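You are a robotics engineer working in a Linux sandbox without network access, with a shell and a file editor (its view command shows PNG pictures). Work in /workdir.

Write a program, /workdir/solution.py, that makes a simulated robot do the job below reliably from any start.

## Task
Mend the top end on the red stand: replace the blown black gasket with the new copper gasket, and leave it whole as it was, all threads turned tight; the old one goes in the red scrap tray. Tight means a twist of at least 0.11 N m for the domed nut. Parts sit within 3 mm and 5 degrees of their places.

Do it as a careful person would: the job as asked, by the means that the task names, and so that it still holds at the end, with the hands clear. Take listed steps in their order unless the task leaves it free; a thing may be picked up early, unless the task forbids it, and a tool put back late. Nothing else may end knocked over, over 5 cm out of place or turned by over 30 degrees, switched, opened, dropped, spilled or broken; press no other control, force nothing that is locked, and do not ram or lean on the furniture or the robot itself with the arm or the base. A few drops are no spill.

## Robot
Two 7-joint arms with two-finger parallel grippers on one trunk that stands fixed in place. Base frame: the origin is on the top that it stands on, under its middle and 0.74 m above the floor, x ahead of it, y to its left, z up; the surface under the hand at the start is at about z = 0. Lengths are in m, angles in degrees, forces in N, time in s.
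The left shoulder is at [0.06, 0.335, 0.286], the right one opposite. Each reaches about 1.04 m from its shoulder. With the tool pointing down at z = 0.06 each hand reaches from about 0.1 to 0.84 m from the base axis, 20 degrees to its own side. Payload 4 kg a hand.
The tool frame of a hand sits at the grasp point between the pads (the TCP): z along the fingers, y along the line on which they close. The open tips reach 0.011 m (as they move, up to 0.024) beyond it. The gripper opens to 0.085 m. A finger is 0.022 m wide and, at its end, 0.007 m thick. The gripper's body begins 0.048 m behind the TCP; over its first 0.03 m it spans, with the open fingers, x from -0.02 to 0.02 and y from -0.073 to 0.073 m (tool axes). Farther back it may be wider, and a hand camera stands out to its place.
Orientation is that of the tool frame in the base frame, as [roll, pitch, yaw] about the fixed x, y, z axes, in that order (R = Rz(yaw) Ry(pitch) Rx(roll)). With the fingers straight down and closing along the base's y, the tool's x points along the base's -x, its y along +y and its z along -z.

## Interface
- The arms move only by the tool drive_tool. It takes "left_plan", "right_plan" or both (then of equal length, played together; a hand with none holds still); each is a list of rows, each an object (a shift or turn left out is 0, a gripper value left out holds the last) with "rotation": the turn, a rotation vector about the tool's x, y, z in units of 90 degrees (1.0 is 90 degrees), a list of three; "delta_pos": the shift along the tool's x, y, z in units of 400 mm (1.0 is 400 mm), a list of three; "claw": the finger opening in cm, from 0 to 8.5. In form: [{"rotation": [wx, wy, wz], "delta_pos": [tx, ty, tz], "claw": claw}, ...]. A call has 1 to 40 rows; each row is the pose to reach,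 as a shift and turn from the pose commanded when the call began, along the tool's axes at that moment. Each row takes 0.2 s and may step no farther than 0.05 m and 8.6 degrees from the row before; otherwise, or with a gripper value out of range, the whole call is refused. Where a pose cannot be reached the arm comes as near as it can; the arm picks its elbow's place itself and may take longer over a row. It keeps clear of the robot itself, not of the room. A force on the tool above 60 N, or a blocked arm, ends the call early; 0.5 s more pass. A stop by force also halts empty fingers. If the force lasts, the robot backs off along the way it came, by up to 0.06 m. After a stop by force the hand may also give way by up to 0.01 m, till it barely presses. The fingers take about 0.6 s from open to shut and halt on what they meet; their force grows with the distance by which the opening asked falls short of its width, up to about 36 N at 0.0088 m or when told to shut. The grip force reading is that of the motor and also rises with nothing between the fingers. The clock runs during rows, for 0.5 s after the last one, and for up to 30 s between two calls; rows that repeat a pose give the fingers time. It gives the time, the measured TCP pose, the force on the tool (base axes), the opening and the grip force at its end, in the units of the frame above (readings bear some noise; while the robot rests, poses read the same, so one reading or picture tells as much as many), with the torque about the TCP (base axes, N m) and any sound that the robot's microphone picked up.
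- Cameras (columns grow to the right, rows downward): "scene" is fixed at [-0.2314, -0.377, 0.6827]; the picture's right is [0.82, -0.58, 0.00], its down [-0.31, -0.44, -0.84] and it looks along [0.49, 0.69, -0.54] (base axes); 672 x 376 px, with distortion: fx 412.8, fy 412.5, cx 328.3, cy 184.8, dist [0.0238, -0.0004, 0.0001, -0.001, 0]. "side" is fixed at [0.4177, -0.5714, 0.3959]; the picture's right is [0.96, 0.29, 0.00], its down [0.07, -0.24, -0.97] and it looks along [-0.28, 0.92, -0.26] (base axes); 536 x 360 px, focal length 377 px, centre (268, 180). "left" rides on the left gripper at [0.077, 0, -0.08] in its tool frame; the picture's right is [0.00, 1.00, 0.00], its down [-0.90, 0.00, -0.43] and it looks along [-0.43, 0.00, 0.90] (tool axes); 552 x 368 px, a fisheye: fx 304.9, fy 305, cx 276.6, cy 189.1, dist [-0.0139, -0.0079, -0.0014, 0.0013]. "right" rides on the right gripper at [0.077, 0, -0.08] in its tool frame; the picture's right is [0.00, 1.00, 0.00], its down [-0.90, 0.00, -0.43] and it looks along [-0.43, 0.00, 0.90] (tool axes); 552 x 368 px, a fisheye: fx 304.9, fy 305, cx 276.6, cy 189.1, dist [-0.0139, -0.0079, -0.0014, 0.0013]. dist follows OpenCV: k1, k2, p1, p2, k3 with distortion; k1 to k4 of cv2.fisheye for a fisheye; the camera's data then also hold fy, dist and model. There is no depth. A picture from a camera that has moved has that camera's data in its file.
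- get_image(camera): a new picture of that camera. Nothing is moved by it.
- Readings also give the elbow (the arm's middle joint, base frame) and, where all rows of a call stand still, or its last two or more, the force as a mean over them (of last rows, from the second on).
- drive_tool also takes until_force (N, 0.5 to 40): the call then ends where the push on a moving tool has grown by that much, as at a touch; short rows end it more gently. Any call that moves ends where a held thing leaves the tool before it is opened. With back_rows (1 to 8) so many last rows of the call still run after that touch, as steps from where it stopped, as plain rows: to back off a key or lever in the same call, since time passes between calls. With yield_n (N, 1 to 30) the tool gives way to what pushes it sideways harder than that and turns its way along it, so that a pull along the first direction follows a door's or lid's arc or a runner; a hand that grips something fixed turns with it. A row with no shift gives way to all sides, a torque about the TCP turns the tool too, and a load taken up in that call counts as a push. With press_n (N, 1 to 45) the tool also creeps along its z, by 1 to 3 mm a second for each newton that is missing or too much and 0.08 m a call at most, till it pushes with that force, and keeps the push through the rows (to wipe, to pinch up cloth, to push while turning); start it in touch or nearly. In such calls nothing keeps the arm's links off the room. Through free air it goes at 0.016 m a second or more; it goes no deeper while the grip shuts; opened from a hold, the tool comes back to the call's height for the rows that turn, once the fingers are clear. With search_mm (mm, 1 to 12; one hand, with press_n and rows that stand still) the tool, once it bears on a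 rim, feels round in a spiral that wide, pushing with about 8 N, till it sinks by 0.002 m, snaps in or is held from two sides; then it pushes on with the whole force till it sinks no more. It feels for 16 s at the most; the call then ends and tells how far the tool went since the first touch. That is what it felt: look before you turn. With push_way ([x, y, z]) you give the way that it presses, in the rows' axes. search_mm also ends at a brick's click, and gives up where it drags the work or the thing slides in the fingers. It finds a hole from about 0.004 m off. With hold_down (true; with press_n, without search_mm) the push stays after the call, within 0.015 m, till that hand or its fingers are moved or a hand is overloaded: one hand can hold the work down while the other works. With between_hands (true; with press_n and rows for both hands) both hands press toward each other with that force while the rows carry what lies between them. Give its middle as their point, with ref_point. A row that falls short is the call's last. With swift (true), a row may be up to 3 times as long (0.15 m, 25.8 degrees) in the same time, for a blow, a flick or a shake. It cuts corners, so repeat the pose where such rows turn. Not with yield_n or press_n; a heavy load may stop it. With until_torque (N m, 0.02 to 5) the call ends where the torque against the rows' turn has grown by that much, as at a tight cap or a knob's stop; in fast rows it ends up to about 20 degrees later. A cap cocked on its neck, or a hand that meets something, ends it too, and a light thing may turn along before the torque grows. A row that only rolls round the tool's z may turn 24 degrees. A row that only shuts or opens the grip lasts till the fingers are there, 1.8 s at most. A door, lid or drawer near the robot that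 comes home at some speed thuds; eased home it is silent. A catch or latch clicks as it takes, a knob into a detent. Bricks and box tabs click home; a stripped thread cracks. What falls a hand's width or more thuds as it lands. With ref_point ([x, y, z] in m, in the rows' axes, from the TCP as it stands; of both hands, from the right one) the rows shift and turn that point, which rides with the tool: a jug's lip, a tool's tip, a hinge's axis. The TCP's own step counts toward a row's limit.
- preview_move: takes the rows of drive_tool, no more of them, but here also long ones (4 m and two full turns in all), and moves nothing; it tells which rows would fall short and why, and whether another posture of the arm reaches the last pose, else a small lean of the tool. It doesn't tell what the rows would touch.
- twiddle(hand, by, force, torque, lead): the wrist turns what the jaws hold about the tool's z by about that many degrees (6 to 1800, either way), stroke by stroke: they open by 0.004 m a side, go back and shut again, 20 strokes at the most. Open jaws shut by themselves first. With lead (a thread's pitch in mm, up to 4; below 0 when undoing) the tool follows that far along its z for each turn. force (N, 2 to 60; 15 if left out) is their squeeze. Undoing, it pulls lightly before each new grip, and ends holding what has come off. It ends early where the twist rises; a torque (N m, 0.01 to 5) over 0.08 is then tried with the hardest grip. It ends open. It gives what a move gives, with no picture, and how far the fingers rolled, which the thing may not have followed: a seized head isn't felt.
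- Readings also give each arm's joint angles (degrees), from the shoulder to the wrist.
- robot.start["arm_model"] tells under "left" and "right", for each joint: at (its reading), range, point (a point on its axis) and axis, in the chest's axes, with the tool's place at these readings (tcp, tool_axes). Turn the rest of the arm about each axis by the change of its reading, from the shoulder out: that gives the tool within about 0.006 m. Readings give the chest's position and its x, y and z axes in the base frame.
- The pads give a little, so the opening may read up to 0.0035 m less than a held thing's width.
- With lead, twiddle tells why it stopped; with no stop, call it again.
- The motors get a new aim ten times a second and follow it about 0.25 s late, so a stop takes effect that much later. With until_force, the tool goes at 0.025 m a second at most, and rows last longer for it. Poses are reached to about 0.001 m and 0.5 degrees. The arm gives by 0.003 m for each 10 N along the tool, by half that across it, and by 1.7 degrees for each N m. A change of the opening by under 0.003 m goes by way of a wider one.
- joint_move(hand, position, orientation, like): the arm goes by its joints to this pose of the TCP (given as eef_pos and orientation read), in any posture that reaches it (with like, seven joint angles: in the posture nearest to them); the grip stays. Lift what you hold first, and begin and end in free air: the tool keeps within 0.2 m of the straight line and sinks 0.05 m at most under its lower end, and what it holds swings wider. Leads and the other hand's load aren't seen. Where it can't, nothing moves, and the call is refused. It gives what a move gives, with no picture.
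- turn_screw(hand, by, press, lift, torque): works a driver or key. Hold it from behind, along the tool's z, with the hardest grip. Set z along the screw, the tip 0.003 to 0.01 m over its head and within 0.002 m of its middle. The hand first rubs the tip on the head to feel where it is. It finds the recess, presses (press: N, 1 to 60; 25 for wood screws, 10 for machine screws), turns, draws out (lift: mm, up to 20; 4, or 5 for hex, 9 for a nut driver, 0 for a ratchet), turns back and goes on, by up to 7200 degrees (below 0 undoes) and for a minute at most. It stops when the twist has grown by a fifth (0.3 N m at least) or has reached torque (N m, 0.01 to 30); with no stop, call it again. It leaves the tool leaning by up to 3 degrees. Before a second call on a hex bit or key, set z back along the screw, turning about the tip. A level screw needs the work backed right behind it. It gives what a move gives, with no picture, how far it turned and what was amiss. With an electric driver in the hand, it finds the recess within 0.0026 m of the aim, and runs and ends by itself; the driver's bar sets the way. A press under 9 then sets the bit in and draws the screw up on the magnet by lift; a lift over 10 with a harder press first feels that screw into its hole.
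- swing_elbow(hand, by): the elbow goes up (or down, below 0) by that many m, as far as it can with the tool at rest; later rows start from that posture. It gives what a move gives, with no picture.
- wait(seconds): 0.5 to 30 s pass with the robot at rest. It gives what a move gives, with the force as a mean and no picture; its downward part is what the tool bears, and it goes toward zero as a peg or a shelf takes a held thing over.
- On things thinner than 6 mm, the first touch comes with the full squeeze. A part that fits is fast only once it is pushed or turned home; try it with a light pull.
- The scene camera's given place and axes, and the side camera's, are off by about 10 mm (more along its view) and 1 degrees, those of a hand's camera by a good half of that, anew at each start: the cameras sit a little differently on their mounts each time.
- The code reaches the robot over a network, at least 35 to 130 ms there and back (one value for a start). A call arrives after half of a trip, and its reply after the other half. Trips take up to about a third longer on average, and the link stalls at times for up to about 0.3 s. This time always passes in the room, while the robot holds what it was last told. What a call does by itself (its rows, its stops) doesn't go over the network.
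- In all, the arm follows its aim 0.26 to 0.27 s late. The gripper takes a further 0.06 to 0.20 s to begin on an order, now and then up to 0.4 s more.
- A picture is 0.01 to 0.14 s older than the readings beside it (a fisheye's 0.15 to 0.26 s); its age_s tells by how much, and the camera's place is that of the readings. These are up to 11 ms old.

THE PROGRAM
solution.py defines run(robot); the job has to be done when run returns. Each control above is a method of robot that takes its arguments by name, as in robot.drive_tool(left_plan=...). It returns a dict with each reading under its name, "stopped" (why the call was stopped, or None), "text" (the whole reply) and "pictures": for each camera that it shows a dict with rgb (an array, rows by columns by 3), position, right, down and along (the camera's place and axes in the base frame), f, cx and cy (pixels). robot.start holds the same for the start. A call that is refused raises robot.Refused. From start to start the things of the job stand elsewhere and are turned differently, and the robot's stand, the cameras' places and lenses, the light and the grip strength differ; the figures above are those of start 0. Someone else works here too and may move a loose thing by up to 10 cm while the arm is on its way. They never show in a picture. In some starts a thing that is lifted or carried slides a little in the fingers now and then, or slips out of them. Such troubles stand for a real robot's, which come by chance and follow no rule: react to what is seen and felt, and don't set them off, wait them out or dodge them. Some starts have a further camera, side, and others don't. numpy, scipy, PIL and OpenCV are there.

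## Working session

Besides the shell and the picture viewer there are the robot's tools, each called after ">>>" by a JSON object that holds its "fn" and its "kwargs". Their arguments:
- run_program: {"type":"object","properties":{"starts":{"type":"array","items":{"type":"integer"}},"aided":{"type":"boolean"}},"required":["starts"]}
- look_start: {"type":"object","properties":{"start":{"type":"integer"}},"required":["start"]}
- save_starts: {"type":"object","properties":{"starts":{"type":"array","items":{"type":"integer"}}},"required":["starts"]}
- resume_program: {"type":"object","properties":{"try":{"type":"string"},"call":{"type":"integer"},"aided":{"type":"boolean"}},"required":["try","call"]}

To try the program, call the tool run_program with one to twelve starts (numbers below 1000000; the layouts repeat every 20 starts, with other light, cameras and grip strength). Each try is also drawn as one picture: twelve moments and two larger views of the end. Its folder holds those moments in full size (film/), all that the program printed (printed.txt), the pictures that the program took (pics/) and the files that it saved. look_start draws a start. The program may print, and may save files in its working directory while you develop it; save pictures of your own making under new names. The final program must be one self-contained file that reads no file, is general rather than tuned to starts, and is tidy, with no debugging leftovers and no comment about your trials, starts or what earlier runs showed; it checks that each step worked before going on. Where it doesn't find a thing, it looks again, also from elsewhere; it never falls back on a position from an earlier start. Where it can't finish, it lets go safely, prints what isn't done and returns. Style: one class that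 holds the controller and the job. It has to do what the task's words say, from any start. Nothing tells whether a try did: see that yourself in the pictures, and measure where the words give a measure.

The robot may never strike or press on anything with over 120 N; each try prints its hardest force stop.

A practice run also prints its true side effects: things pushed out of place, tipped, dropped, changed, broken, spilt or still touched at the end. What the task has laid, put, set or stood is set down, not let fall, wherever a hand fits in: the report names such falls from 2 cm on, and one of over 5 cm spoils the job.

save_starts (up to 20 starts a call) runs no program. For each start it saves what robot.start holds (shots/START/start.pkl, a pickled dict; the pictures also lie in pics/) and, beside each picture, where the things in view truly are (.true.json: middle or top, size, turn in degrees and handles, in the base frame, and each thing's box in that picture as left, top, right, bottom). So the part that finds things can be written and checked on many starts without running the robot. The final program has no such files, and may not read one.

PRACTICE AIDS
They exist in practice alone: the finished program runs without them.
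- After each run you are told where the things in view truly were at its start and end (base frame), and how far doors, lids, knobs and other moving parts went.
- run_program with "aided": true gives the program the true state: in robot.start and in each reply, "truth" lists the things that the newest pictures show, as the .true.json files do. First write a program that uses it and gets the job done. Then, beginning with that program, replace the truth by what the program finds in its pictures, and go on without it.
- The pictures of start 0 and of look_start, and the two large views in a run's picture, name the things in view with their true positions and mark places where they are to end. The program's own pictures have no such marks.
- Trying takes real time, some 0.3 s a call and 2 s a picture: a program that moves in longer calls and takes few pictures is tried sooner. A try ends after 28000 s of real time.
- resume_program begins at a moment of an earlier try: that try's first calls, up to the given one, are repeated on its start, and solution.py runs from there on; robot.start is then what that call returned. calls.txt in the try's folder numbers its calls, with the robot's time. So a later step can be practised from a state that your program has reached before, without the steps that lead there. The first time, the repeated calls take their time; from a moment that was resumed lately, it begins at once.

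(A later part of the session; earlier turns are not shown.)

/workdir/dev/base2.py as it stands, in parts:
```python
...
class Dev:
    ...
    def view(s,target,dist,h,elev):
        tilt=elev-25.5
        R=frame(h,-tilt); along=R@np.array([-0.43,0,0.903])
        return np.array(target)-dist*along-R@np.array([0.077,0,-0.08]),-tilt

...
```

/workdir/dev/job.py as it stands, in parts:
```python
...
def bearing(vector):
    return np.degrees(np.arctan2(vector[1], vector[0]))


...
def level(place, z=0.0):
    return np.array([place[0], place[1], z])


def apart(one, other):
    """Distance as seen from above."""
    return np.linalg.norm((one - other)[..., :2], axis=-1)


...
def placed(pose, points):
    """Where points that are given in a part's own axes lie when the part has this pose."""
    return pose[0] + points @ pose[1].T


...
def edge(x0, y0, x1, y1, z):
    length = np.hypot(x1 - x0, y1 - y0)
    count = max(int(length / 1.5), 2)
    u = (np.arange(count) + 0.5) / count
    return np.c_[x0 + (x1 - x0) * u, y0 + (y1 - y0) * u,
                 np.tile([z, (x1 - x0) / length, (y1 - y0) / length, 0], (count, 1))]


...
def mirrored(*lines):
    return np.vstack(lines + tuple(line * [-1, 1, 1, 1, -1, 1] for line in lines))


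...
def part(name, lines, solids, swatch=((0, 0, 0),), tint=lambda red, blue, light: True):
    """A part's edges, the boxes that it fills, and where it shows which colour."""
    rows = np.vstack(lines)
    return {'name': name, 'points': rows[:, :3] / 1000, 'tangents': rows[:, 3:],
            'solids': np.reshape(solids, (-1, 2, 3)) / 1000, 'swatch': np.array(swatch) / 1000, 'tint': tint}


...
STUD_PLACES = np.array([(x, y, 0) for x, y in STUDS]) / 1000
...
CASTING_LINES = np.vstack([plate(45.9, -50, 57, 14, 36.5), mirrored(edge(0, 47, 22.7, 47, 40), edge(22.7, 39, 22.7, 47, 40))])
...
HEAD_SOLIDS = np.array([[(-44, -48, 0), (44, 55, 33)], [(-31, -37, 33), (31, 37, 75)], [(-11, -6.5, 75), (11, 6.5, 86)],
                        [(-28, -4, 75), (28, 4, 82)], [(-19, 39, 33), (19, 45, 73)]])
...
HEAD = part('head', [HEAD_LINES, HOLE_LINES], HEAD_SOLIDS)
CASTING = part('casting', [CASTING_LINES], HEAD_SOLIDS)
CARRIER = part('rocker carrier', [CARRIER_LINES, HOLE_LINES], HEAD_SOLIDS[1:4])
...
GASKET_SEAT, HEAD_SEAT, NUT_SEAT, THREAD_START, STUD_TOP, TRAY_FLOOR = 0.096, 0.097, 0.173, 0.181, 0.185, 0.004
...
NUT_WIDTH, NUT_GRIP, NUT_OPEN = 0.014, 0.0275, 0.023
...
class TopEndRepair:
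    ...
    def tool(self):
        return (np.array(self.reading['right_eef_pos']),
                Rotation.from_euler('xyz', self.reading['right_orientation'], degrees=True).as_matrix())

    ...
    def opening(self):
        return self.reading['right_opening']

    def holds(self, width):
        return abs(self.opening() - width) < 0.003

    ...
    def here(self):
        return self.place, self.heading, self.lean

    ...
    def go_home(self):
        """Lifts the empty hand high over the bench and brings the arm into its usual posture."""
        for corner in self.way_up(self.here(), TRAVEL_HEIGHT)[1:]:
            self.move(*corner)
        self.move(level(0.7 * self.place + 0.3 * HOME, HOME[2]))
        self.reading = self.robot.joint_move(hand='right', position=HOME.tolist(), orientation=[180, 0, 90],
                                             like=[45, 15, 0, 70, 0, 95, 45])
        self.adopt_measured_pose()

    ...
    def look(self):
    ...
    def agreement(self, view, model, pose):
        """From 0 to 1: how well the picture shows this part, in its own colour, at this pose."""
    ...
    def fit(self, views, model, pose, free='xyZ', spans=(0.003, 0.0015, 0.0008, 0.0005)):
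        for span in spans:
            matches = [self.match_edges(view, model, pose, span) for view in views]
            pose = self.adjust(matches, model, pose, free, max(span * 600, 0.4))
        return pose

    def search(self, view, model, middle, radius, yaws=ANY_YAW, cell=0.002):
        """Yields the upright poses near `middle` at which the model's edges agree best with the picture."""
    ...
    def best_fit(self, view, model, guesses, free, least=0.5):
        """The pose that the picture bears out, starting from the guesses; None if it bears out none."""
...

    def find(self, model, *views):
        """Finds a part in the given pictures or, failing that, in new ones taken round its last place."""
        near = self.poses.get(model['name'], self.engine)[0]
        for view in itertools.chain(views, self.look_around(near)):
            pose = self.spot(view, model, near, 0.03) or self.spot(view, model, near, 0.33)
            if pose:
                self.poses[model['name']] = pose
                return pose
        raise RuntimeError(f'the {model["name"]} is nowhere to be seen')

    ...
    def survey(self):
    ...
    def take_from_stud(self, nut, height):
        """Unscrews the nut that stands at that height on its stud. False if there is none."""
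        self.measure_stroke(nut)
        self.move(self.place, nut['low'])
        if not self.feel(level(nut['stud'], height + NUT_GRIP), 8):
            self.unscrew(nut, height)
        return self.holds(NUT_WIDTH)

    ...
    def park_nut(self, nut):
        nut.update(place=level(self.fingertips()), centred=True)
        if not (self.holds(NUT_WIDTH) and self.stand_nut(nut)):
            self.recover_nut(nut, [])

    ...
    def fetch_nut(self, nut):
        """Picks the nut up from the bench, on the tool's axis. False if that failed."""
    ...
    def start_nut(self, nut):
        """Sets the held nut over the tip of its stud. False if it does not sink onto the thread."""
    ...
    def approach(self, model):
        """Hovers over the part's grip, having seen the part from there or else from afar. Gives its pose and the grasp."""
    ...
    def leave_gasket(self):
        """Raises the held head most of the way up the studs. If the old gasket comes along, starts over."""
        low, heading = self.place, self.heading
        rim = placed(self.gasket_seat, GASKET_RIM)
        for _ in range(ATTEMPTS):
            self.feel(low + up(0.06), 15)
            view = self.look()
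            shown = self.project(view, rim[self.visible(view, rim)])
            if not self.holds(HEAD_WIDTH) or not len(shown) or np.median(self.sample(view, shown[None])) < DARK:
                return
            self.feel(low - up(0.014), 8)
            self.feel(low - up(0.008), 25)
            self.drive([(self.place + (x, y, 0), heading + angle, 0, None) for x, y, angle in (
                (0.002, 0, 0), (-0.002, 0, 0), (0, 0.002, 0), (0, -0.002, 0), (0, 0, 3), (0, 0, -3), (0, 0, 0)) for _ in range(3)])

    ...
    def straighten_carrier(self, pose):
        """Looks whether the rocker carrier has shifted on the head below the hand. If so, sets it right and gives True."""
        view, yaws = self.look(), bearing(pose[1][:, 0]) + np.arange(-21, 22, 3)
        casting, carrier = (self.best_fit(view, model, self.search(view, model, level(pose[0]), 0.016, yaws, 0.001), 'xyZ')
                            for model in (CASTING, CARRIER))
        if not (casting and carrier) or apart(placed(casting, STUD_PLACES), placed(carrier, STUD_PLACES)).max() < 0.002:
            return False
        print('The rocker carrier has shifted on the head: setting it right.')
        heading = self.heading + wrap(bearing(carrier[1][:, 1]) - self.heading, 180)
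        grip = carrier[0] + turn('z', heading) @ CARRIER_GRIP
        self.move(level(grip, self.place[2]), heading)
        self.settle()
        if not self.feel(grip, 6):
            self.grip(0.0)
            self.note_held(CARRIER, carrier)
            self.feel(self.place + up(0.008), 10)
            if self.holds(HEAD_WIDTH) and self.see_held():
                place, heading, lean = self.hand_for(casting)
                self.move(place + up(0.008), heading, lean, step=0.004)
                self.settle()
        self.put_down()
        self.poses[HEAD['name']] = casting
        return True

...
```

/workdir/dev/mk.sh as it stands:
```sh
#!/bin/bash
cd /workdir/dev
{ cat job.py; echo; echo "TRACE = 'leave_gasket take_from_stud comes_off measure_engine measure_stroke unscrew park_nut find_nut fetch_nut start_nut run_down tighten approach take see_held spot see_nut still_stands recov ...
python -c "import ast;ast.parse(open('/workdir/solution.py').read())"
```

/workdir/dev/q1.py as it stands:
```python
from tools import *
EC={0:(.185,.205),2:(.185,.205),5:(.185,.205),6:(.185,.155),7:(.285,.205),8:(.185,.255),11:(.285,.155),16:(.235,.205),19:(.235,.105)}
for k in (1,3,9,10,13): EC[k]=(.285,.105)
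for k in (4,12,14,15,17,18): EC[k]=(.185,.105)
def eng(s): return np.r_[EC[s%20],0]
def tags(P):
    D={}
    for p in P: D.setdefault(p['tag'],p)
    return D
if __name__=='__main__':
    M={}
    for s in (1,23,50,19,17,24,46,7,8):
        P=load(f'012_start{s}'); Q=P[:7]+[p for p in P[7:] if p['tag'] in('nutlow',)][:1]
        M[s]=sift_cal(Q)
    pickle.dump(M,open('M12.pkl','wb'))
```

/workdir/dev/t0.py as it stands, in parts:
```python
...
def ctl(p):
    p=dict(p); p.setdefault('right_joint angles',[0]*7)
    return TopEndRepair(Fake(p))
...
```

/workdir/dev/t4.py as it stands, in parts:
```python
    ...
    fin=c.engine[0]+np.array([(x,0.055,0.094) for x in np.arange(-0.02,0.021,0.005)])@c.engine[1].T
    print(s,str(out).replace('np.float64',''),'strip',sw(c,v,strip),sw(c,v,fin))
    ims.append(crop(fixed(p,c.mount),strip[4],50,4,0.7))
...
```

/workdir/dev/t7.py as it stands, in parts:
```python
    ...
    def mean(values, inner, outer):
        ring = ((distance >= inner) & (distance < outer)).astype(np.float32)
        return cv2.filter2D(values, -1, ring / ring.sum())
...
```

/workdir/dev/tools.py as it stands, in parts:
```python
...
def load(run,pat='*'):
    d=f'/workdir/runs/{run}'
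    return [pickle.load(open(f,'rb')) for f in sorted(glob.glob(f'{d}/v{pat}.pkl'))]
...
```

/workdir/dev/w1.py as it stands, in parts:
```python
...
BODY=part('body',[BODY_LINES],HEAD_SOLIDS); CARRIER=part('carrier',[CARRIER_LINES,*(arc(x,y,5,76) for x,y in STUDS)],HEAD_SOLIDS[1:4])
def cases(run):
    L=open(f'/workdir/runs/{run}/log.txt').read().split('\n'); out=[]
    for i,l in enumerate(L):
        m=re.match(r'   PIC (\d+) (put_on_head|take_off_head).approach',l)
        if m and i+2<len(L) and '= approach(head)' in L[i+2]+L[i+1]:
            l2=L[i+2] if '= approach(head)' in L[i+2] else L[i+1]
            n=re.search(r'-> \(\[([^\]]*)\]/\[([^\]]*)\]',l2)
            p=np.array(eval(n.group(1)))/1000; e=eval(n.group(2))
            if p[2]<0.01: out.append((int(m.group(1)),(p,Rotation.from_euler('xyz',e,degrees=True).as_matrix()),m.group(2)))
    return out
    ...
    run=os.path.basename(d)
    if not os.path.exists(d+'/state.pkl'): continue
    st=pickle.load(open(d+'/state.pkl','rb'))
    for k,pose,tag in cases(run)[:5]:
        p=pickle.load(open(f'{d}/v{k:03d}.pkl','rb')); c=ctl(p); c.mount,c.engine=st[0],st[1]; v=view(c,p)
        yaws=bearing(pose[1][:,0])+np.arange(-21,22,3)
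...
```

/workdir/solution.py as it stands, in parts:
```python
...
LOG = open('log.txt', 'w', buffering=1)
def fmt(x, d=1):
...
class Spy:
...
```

View /workdir/pics/a.png

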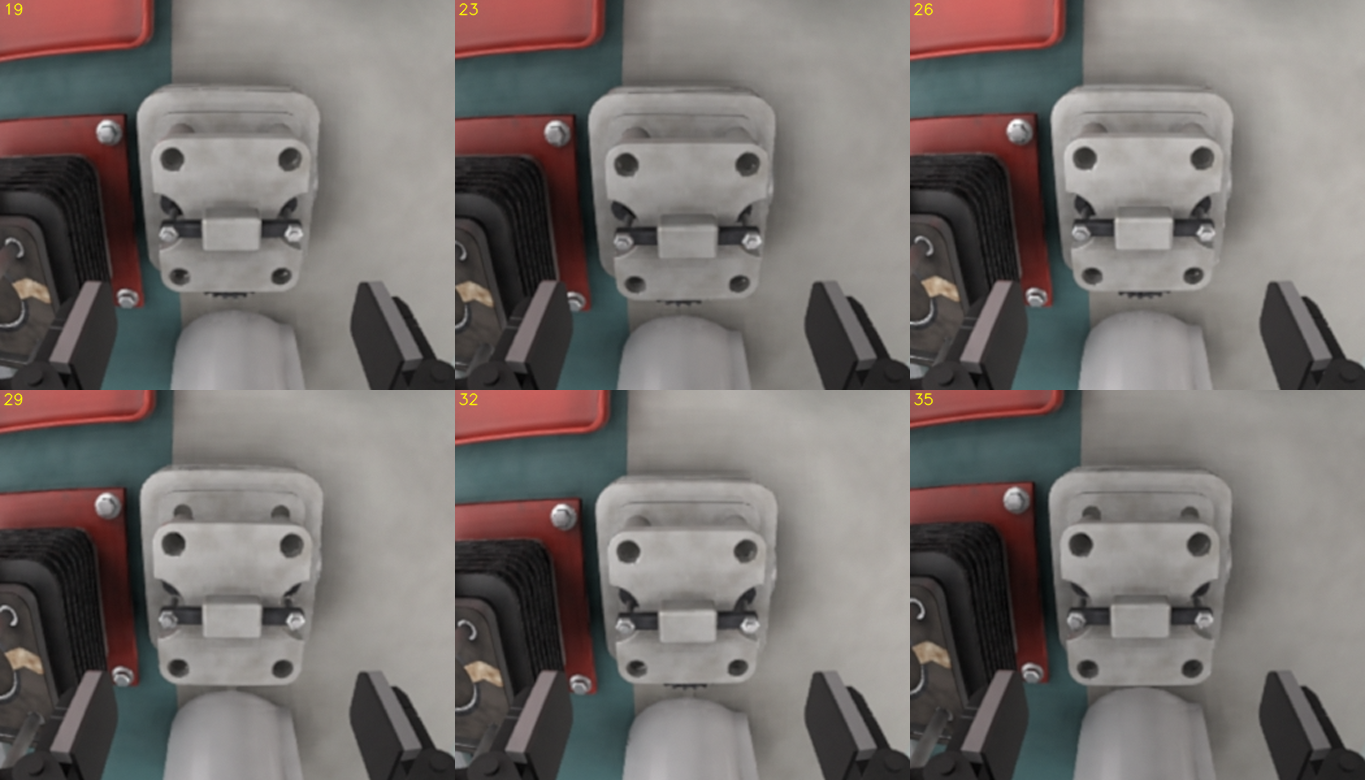

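```bash
cd /workdir/dev; cat > w2.py <<'E'
from w1 import *
# find the deck's step: scan its edges' positions, given good poses of the whole head
data=[]
for d in sorted(glob.glob('/workdir/runs/03[45]*')):
    run=os.path.basename(d); st=pickle.load(open(d+'/state.pkl','rb'))
    for k,pose,tag in cases(run)[:1]:
        p=pickle.load(open(f'{d}/v{k:03d}.pkl','rb')); c=ctl(p); c.mount,c.engine=st[0],st[1]; v=view(c,p)
        data.append((c,v,c.fit([v],BODY,pose,'xyZ'),(v['position']-pose[0])@pose[1][:,1]>0))
d='/workdir/runs/037_start102'; st=pickle.load(open(d+'/state.pkl','rb'))
for k,pose,tag in cases('037_start102')[:3]:
    p=pickle.load(open(f'{d}/v{k:03d}.pkl','rb')); c=ctl(p); c.mount,c.engine=st[0],st[1]; v=view(c,p); data.append((c,v,c.fit([v],BODY,pose,'xyZ'),False))
print([int(x[3]) for x in data])
def sc(line,side):
    m=part('t',[line],HEAD_SOLIDS); r=[c.agreement(v,m,p) for c,v,p,s in data if side is None or s==side]; return np.mean(r)
for z in (40,):
    print('back',[(y,round(sc(mirrored(edge(0,y,25,y,z)),True),2)) for y in np.arange(49,56,0.5)])
    print('front',[(y,round(sc(mirrored(edge(0,y,25,y,z)),False),2)) for y in np.arange(-45,-37,0.5)])
    print('side',[(x,round(sc(mirrored(edge(x,15,x,42,z)),True),2)) for x in np.arange(34,42,0.5)])
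E
python w2.py | sed 's/np.float64//g'
```

```text
[1, 1, 1, 1, 1, 1, 1, 1, 1, 1, 1, 1, 1, 1, 1, 1, 1, 1, 1, 1, 1, 1]
back [((49.0), (0.07)), ((49.5), (-0.04)), ((50.0), (0.03)), ((50.5), (0.04)), ((51.0), (0.39)), ((51.5), (0.84)), ((52.0), (0.84)), ((52.5), (0.46)), ((53.0), (0.77)), ((53.5), (0.82)), ((54.0), (0.51)), ((54.5), (-0.02)), ((55.0), (0.02)), ((55.5), (0.27))]
front [((-45.0), (nan)), ((-44.5), (nan)), ((-44.0), (nan)), ((-43.5), (nan)), ((-43.0), (nan)), ((-42.5), (nan)), ((-42.0), (nan)), ((-41.5), (nan)), ((-41.0), (nan)), ((-40.5), (nan)), ((-40.0), (nan)), ((-39.5), (nan)), ((-39.0), (nan)), ((-38.5), (nan)), ((-38.0), (nan)), ((-37.5), (nan))]
side [((34.0), (0.0)), ((34.5), (-0.0)), ((35.0), (0.03)), ((35.5), (0.11)), ((36.0), (0.26)), ((36.5), (0.28)), ((37.0), (0.17)), ((37.5), (0.12)), ((38.0), (0.18)), ((38.5), (0.2)), ((39.0), (0.27)), ((39.5), (0.31)), ((40.0), (0.38)), ((40.5), (0.44)), ((41.0), (0.41)), ((41.5), (0.3))]
numpy/_core/fromnumeric.py:3860: RuntimeWarning: Mean of empty slice.
  return _methods._mean(a, axis=axis, dtype=dtype,
numpy/_core/_methods.py:144: RuntimeWarning: invalid value encountered in scalar divide
  ret = ret.dtype.type(ret / rcount)
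```

```bash
cd /workdir/dev; python - <<'E'
s=open('w1.py').read()
s=s.replace("""        if m and i+2<len(L) and '= approach(head)' in L[i+2]+L[i+1]:
            l2=L[i+2] if '= approach(head)' in L[i+2] else L[i+1]
""","""        nxt=[x for x in L[i+1:i+8] if 'preview' not in x][:2]
        if m and any('= approach(head) ->' in x for x in nxt):
            l2=[x for x in nxt if '= approach(head)' in x][0]
""")
open('w1.py','w').write(s)
E
python w2.py 2>/dev/null| sed 's/np.float64//g; s/[()]//g' | grep -E "^front|^\["; python w1.py 037_start102
```

```text
[1, 1, 1, 1, 1, 1, 1, 1, 1, 1, 1, 1, 1, 1, 1, 1, 1, 1, 1, 1, 1, 1, 0, 0, 0]
front [-45.0, 0.57, -44.5, 0.61, -44.0, 0.47, -43.5, 0.22, -43.0, 0.14, -42.5, 0.36, -42.0, 0.81, -41.5, 0.92, -41.0, 0.88, -40.5, 0.27, -40.0, 0.79, -39.5, 0.83, -39.0, 0.42, -38.5, 0.09, -38.0, 0.12, -37.5, 0.16]
037_start102 14 take_o d [-1.7  3.1] yaw 0.3 agr 0.83 0.93 z -0.0
037_start102 15 put_on d [-1.8  3.4] yaw 0.3 agr 0.87 0.92 z 0.4
037_start102 18 put_on d [-0.7  0.8] yaw 0.1 agr 0.82 0.92 z 0.6
037_start102 22 put_on d [-2.4  1. ] yaw 0.9 agr 0.85 0.92 z 0.6
037_start102 25 put_on d [ 0.1 -9.3] yaw -0.2 agr 0.69 0.91 z -0.2
```

```bash
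cd /workdir/dev; cat > p16.py <<'E'
s=open('job.py').read()
def rep(a,b):
    global s
    assert s.count(a)==1,(s.count(a),a); s=s.replace(a,b)
rep("CASTING = part('casting', [CASTING_LINES], HEAD_SOLIDS)","CASTING = part('casting', [CASTING_LINES, mirrored(edge(0, -40, 27, -40, 40), edge(0, 52, 27, 52, 40))], HEAD_SOLIDS)")
rep('''        view, yaws = self.look(), bearing(pose[1][:, 0]) + np.arange(-21, 22, 3)
        casting, carrier = (self.best_fit(view, model, self.search(view, model, level(pose[0]), 0.016, yaws, 0.001), 'xyZ')
                            for model in (CASTING, CARRIER))
        if not (casting and carrier) or''','''        view = self.look()
        casting, carrier = self.spot_piece(view, CASTING, pose), self.spot_piece(view, CARRIER, pose)
        if not (casting and carrier) or''')
rep('''    def find(self, model, *views):''','''    def spot_piece(self, view, model, whole):
        """The pose of one piece of the head that stands on the bench at about that pose; None if it does not show plainly."""
        middle, yaws = level(whole[0]), bearing(whole[1][:, 0]) + np.arange(-21, 22, 3)
        guesses = (middle, whole[1]), *self.search(view, model, middle, 0.016, yaws, 0.001)
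        poses = [self.best_fit(view, model, [guess], 'xyZ', 0.65) for guess in guesses]
        return max(filter(None, poses), key=lambda pose: self.agreement(view, model, pose), default=None)

    def find(self, model, *views):''')
open('job.py','w').write(s)
E
python p16.py; cat > w3.py <<'E'
from w1 import cases
from t0 import *
import sys
for d in sorted(sum([glob.glob(f'/workdir/runs/{r}*') for r in sys.argv[1:]],[])):
    run=os.path.basename(d)
    if not os.path.exists(d+'/state.pkl') or not os.path.exists(d+'/log.txt'): continue
    st=pickle.load(open(d+'/state.pkl','rb'))
    for k,pose,tag in cases(run)[:12]:
        p=pickle.load(open(f'{d}/v{k:03d}.pkl','rb')); c=ctl(p); c.mount,c.engine=st[0],st[1]; v=view(c,p)
        b,cr=[c.spot_piece(v,m,pose) for m in (CASTING,CARRIER)]
        side=int((v['position']-pose[0])@pose[1][:,1]>0)
        if not (b and cr): print(run,k,side,'none',b is None,cr is None); continue
        rivals=[c.agreement(v,CASTING,q) for q in (c.fit([v],CASTING,(b[0]+b[1]@(x,y,0),b[1])) for x,y in ((0,.009),(0,-.009),(0,.005),(0,-.005),(.005,0),(-.005,0))) if apart(q[0],b[0])>0.0015]
        dd=(cr[0]-b[0])@b[1]*1000
        print(run,k,side,'off %.1f'%(1000*apart(placed(b,STUD_PLACES),placed(cr,STUD_PLACES)).max()),dd[:2].round(1),'agr %.2f rival %.2f carrier %.2f'%(c.agreement(v,CASTING,b),max(rivals,default=0),c.agreement(v,CARRIER,cr)))
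E
(python w3.py 022 023 024 025 > w3a.txt &  python w3.py 028 029 031 034 035 037 > w3b.txt; wait); cat w3a.txt w3b.txt > w3.txt; wc -l w3.txt; python - <<'E'
import numpy as np,re
L=open('/workdir/dev/w3.txt').read().strip().split('\n'); N=[]
for l in L:
    m=re.search(r' (\d) off ([\d.]+).*agr ([\d.]+) rival ([-\d.]+) carrier ([\d.]+)',l)
    if not m or float(m.group(2))>1.3: print(l)
    else: N.append([float(x) for x in m.groups()])
N=np.array(N)
for s in (0,1):
    k=N[:,0]==s; print('side',s,k.sum(),'min agr',N[k,2].min(),'min margin',(N[k,2]-N[k,3]).min().round(2),'min carrier',N[k,4].min())
E
```

```text
205 w3.txt
022_start130 38 1 off 4.9 [-1.7  0.9] agr 0.86 rival 0.61 carrier 0.90
024_start121 46 1 off 2.0 [-1.3  0.1] agr 0.76 rival 0.59 carrier 0.87
024_start122 34 1 off 2.0 [ 0.5 -1.8] agr 0.87 rival 0.68 carrier 0.88
024_start127 36 1 none False True
024_start136 32 1 off 7.5 [3.5 1.1] agr 0.87 rival 0.63 carrier 0.93
024_start136 35 1 off 5.7 [2.4 1.5] agr 0.90 rival 0.71 carrier 0.91
028_start122 33 1 none True True
028_start122 35 1 off 8.9 [-2.6 -4.7] agr 0.83 rival 0.58 carrier 0.88
028_start122 38 1 off 7.8 [-0.4 -4.3] agr 0.82 rival 0.57 carrier 0.86
028_start122 41 1 off 7.0 [-0.1 -4.1] agr 0.84 rival 0.60 carrier 0.88
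028_start122 46 1 off 2.4 [ 0.1 -0.1] agr 0.85 rival 0.66 carrier 0.85
028_start126 36 1 off 1.8 [-0.6 -1.6] agr 0.92 rival 0.69 carrier 0.88
028_start131 34 1 none True True
028_start131 35 1 none False True
028_start131 36 1 none True True
028_start133 44 1 off 4.5 [-0.2  2.7] agr 0.86 rival 0.68 carrier 0.82
029_start154 39 1 off 4.7 [-1.1 -4.4] agr 0.85 rival 0.69 carrier 0.87
035_start146 29 1 off 7.1 [ 1.1 -6.1] agr 0.90 rival 0.65 carrier 0.93
035_start146 32 1 off 10.3 [-6.4 -0.4] agr 0.85 rival 0.64 carrier 0.93
035_start146 44 1 off 8.9 [-2.1 -0.6] agr 0.86 rival 0.61 carrier 0.91
035_start146 59 1 off 11.3 [0.4 6. ] agr 0.77 rival 0.61 carrier 0.91
035_start146 68 1 off 14.9 [1.  8.4] agr 0.70 rival 0.56 carrier 0.90
035_start146 72 1 off 15.9 [1.3 9. ] agr 0.69 rival 0.61 carrier 0.92
037_start101 14 1 off 2.5 [-1.6 -1.7] agr 0.86 rival 0.64 carrier 0.87
037_start101 15 1 off 2.4 [-1.7 -1.6] agr 0.86 rival 0.60 carrier 0.85
037_start101 22 1 off 3.1 [-0.9  2.7] agr 0.80 rival 0.64 carrier 0.84
037_start102 14 0 off 3.7 [-1.7  3.1] agr 0.83 rival 0.66 carrier 0.93
037_start102 15 0 off 3.9 [-1.8  3.3] agr 0.87 rival 0.61 carrier 0.92
037_start102 18 0 off 2.3 [-0.7  2.1] agr 0.82 rival 0.68 carrier 0.92
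037_start102 22 0 off 3.2 [-2.4  0.9] agr 0.83 rival 0.69 carrier 0.92
037_start102 28 0 off 4.6 [0.2 4.4] agr 0.82 rival 0.59 carrier 0.66
037_start102 31 0 off 1.6 [0.5 1.3] agr 0.77 rival 0.68 carrier 0.93
037_start102 34 0 none False True
037_start102 40 0 off 4.3 [0.1 4.2] agr 0.85 rival 0.66 carrier 0.72
037_start102 43 0 off 1.5 [ 1.2 -0.5] agr 0.79 rival 0.66 carrier 0.92
037_start103 14 1 off 4.1 [-1.7 -2.1] agr 0.89 rival 0.68 carrier 0.90
037_start103 15 1 off 3.9 [-1.6 -1.9] agr 0.88 rival 0.62 carrier 0.87
037_start103 22 1 off 2.0 [ 0.3 -0.7] agr 0.90 rival 0.71 carrier 0.90
037_start107 14 1 off 6.1 [ 5.5 -0.2] agr 0.79 rival 0.55 carrier 0.84
037_start107 15 1 off 6.1 [ 5.5 -0.3] agr 0.84 rival 0.61 carrier 0.84
037_start107 22 1 off 4.4 [ 2.6 -2.5] agr 0.83 rival 0.57 carrier 0.89
side 0 2 min agr 0.77 min margin 0.06 min carrier 0.91
side 1 162 min agr 0.74 min margin 0.14 min carrier 0.79
```

```bash
cd /workdir/dev; sed -i 's/placed(carrier, STUD_PLACES)).max() < 0.002:/placed(carrier, STUD_PLACES)).max() < 0.003:/' job.py; grep -c "max() < 0.003:" job.py; python mock2.py 1 2>&1 | tail -2 | cut -c1-80; cp job.py job_v9.py; cat > x13.py <<'E'

class Dropper(TopEndRepair):
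    drops, rng = 0, None
    def drive(self, way, **options):
        z = [w[0][2] for w in way]
        if (self.drops and not self.held and not options and len(way) > 12 and self.holds(NUT_WIDTH)
                and self.reading['right_grasp_force'] > 10 and max(z) - min(z) > 0.1):
            k = int(self.rng.integers(3, min(len(way) - 3, 30))); self.drops -= 1; wide = self.opening() + 0.008
            super().drive(way[:k] + [(*w[:3], wide) for w in way[k:k + 2]])
            print('DROP', k, len(way), fmt(self.tool()[0]), 'engine', fmt(self.engine[0]), file=LOG)
            super().drive([(*self.here(), 0.0)] * 3); self.reading = {**self.reading, "stopped": "left the tool"}
            return False
        return super().drive(way, **options)
def run(robot):
    spy = Spy(robot); c = Dropper(spy); c.rng = np.random.default_rng(int(robot.start['pictures']['right']['rgb'].sum()) % 100000)
    try:
        c.survey(); nut = c.nuts[int(c.rng.integers(4))]; c.take_from_stud(nut, NUT_SEAT)
        c.drops = 1; c.park_nut(nut); print('parked')
        c.drops = 1
        for _ in range(10):
            if c.fetch_nut(nut):
                if c.start_nut(nut): print('started'); break
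                c.park_nut(nut)
    except Exception as e:
        print(repr(e)); print(traceback.format_exc(), file=LOG)
E
./mk.sh straighten_carrier right_nut; cat x13.py >> ../solution.py
```

```text
1
           ~~~~^^^^^^^^^^^^
TypeError: string indices must be integers, not 'str'
```

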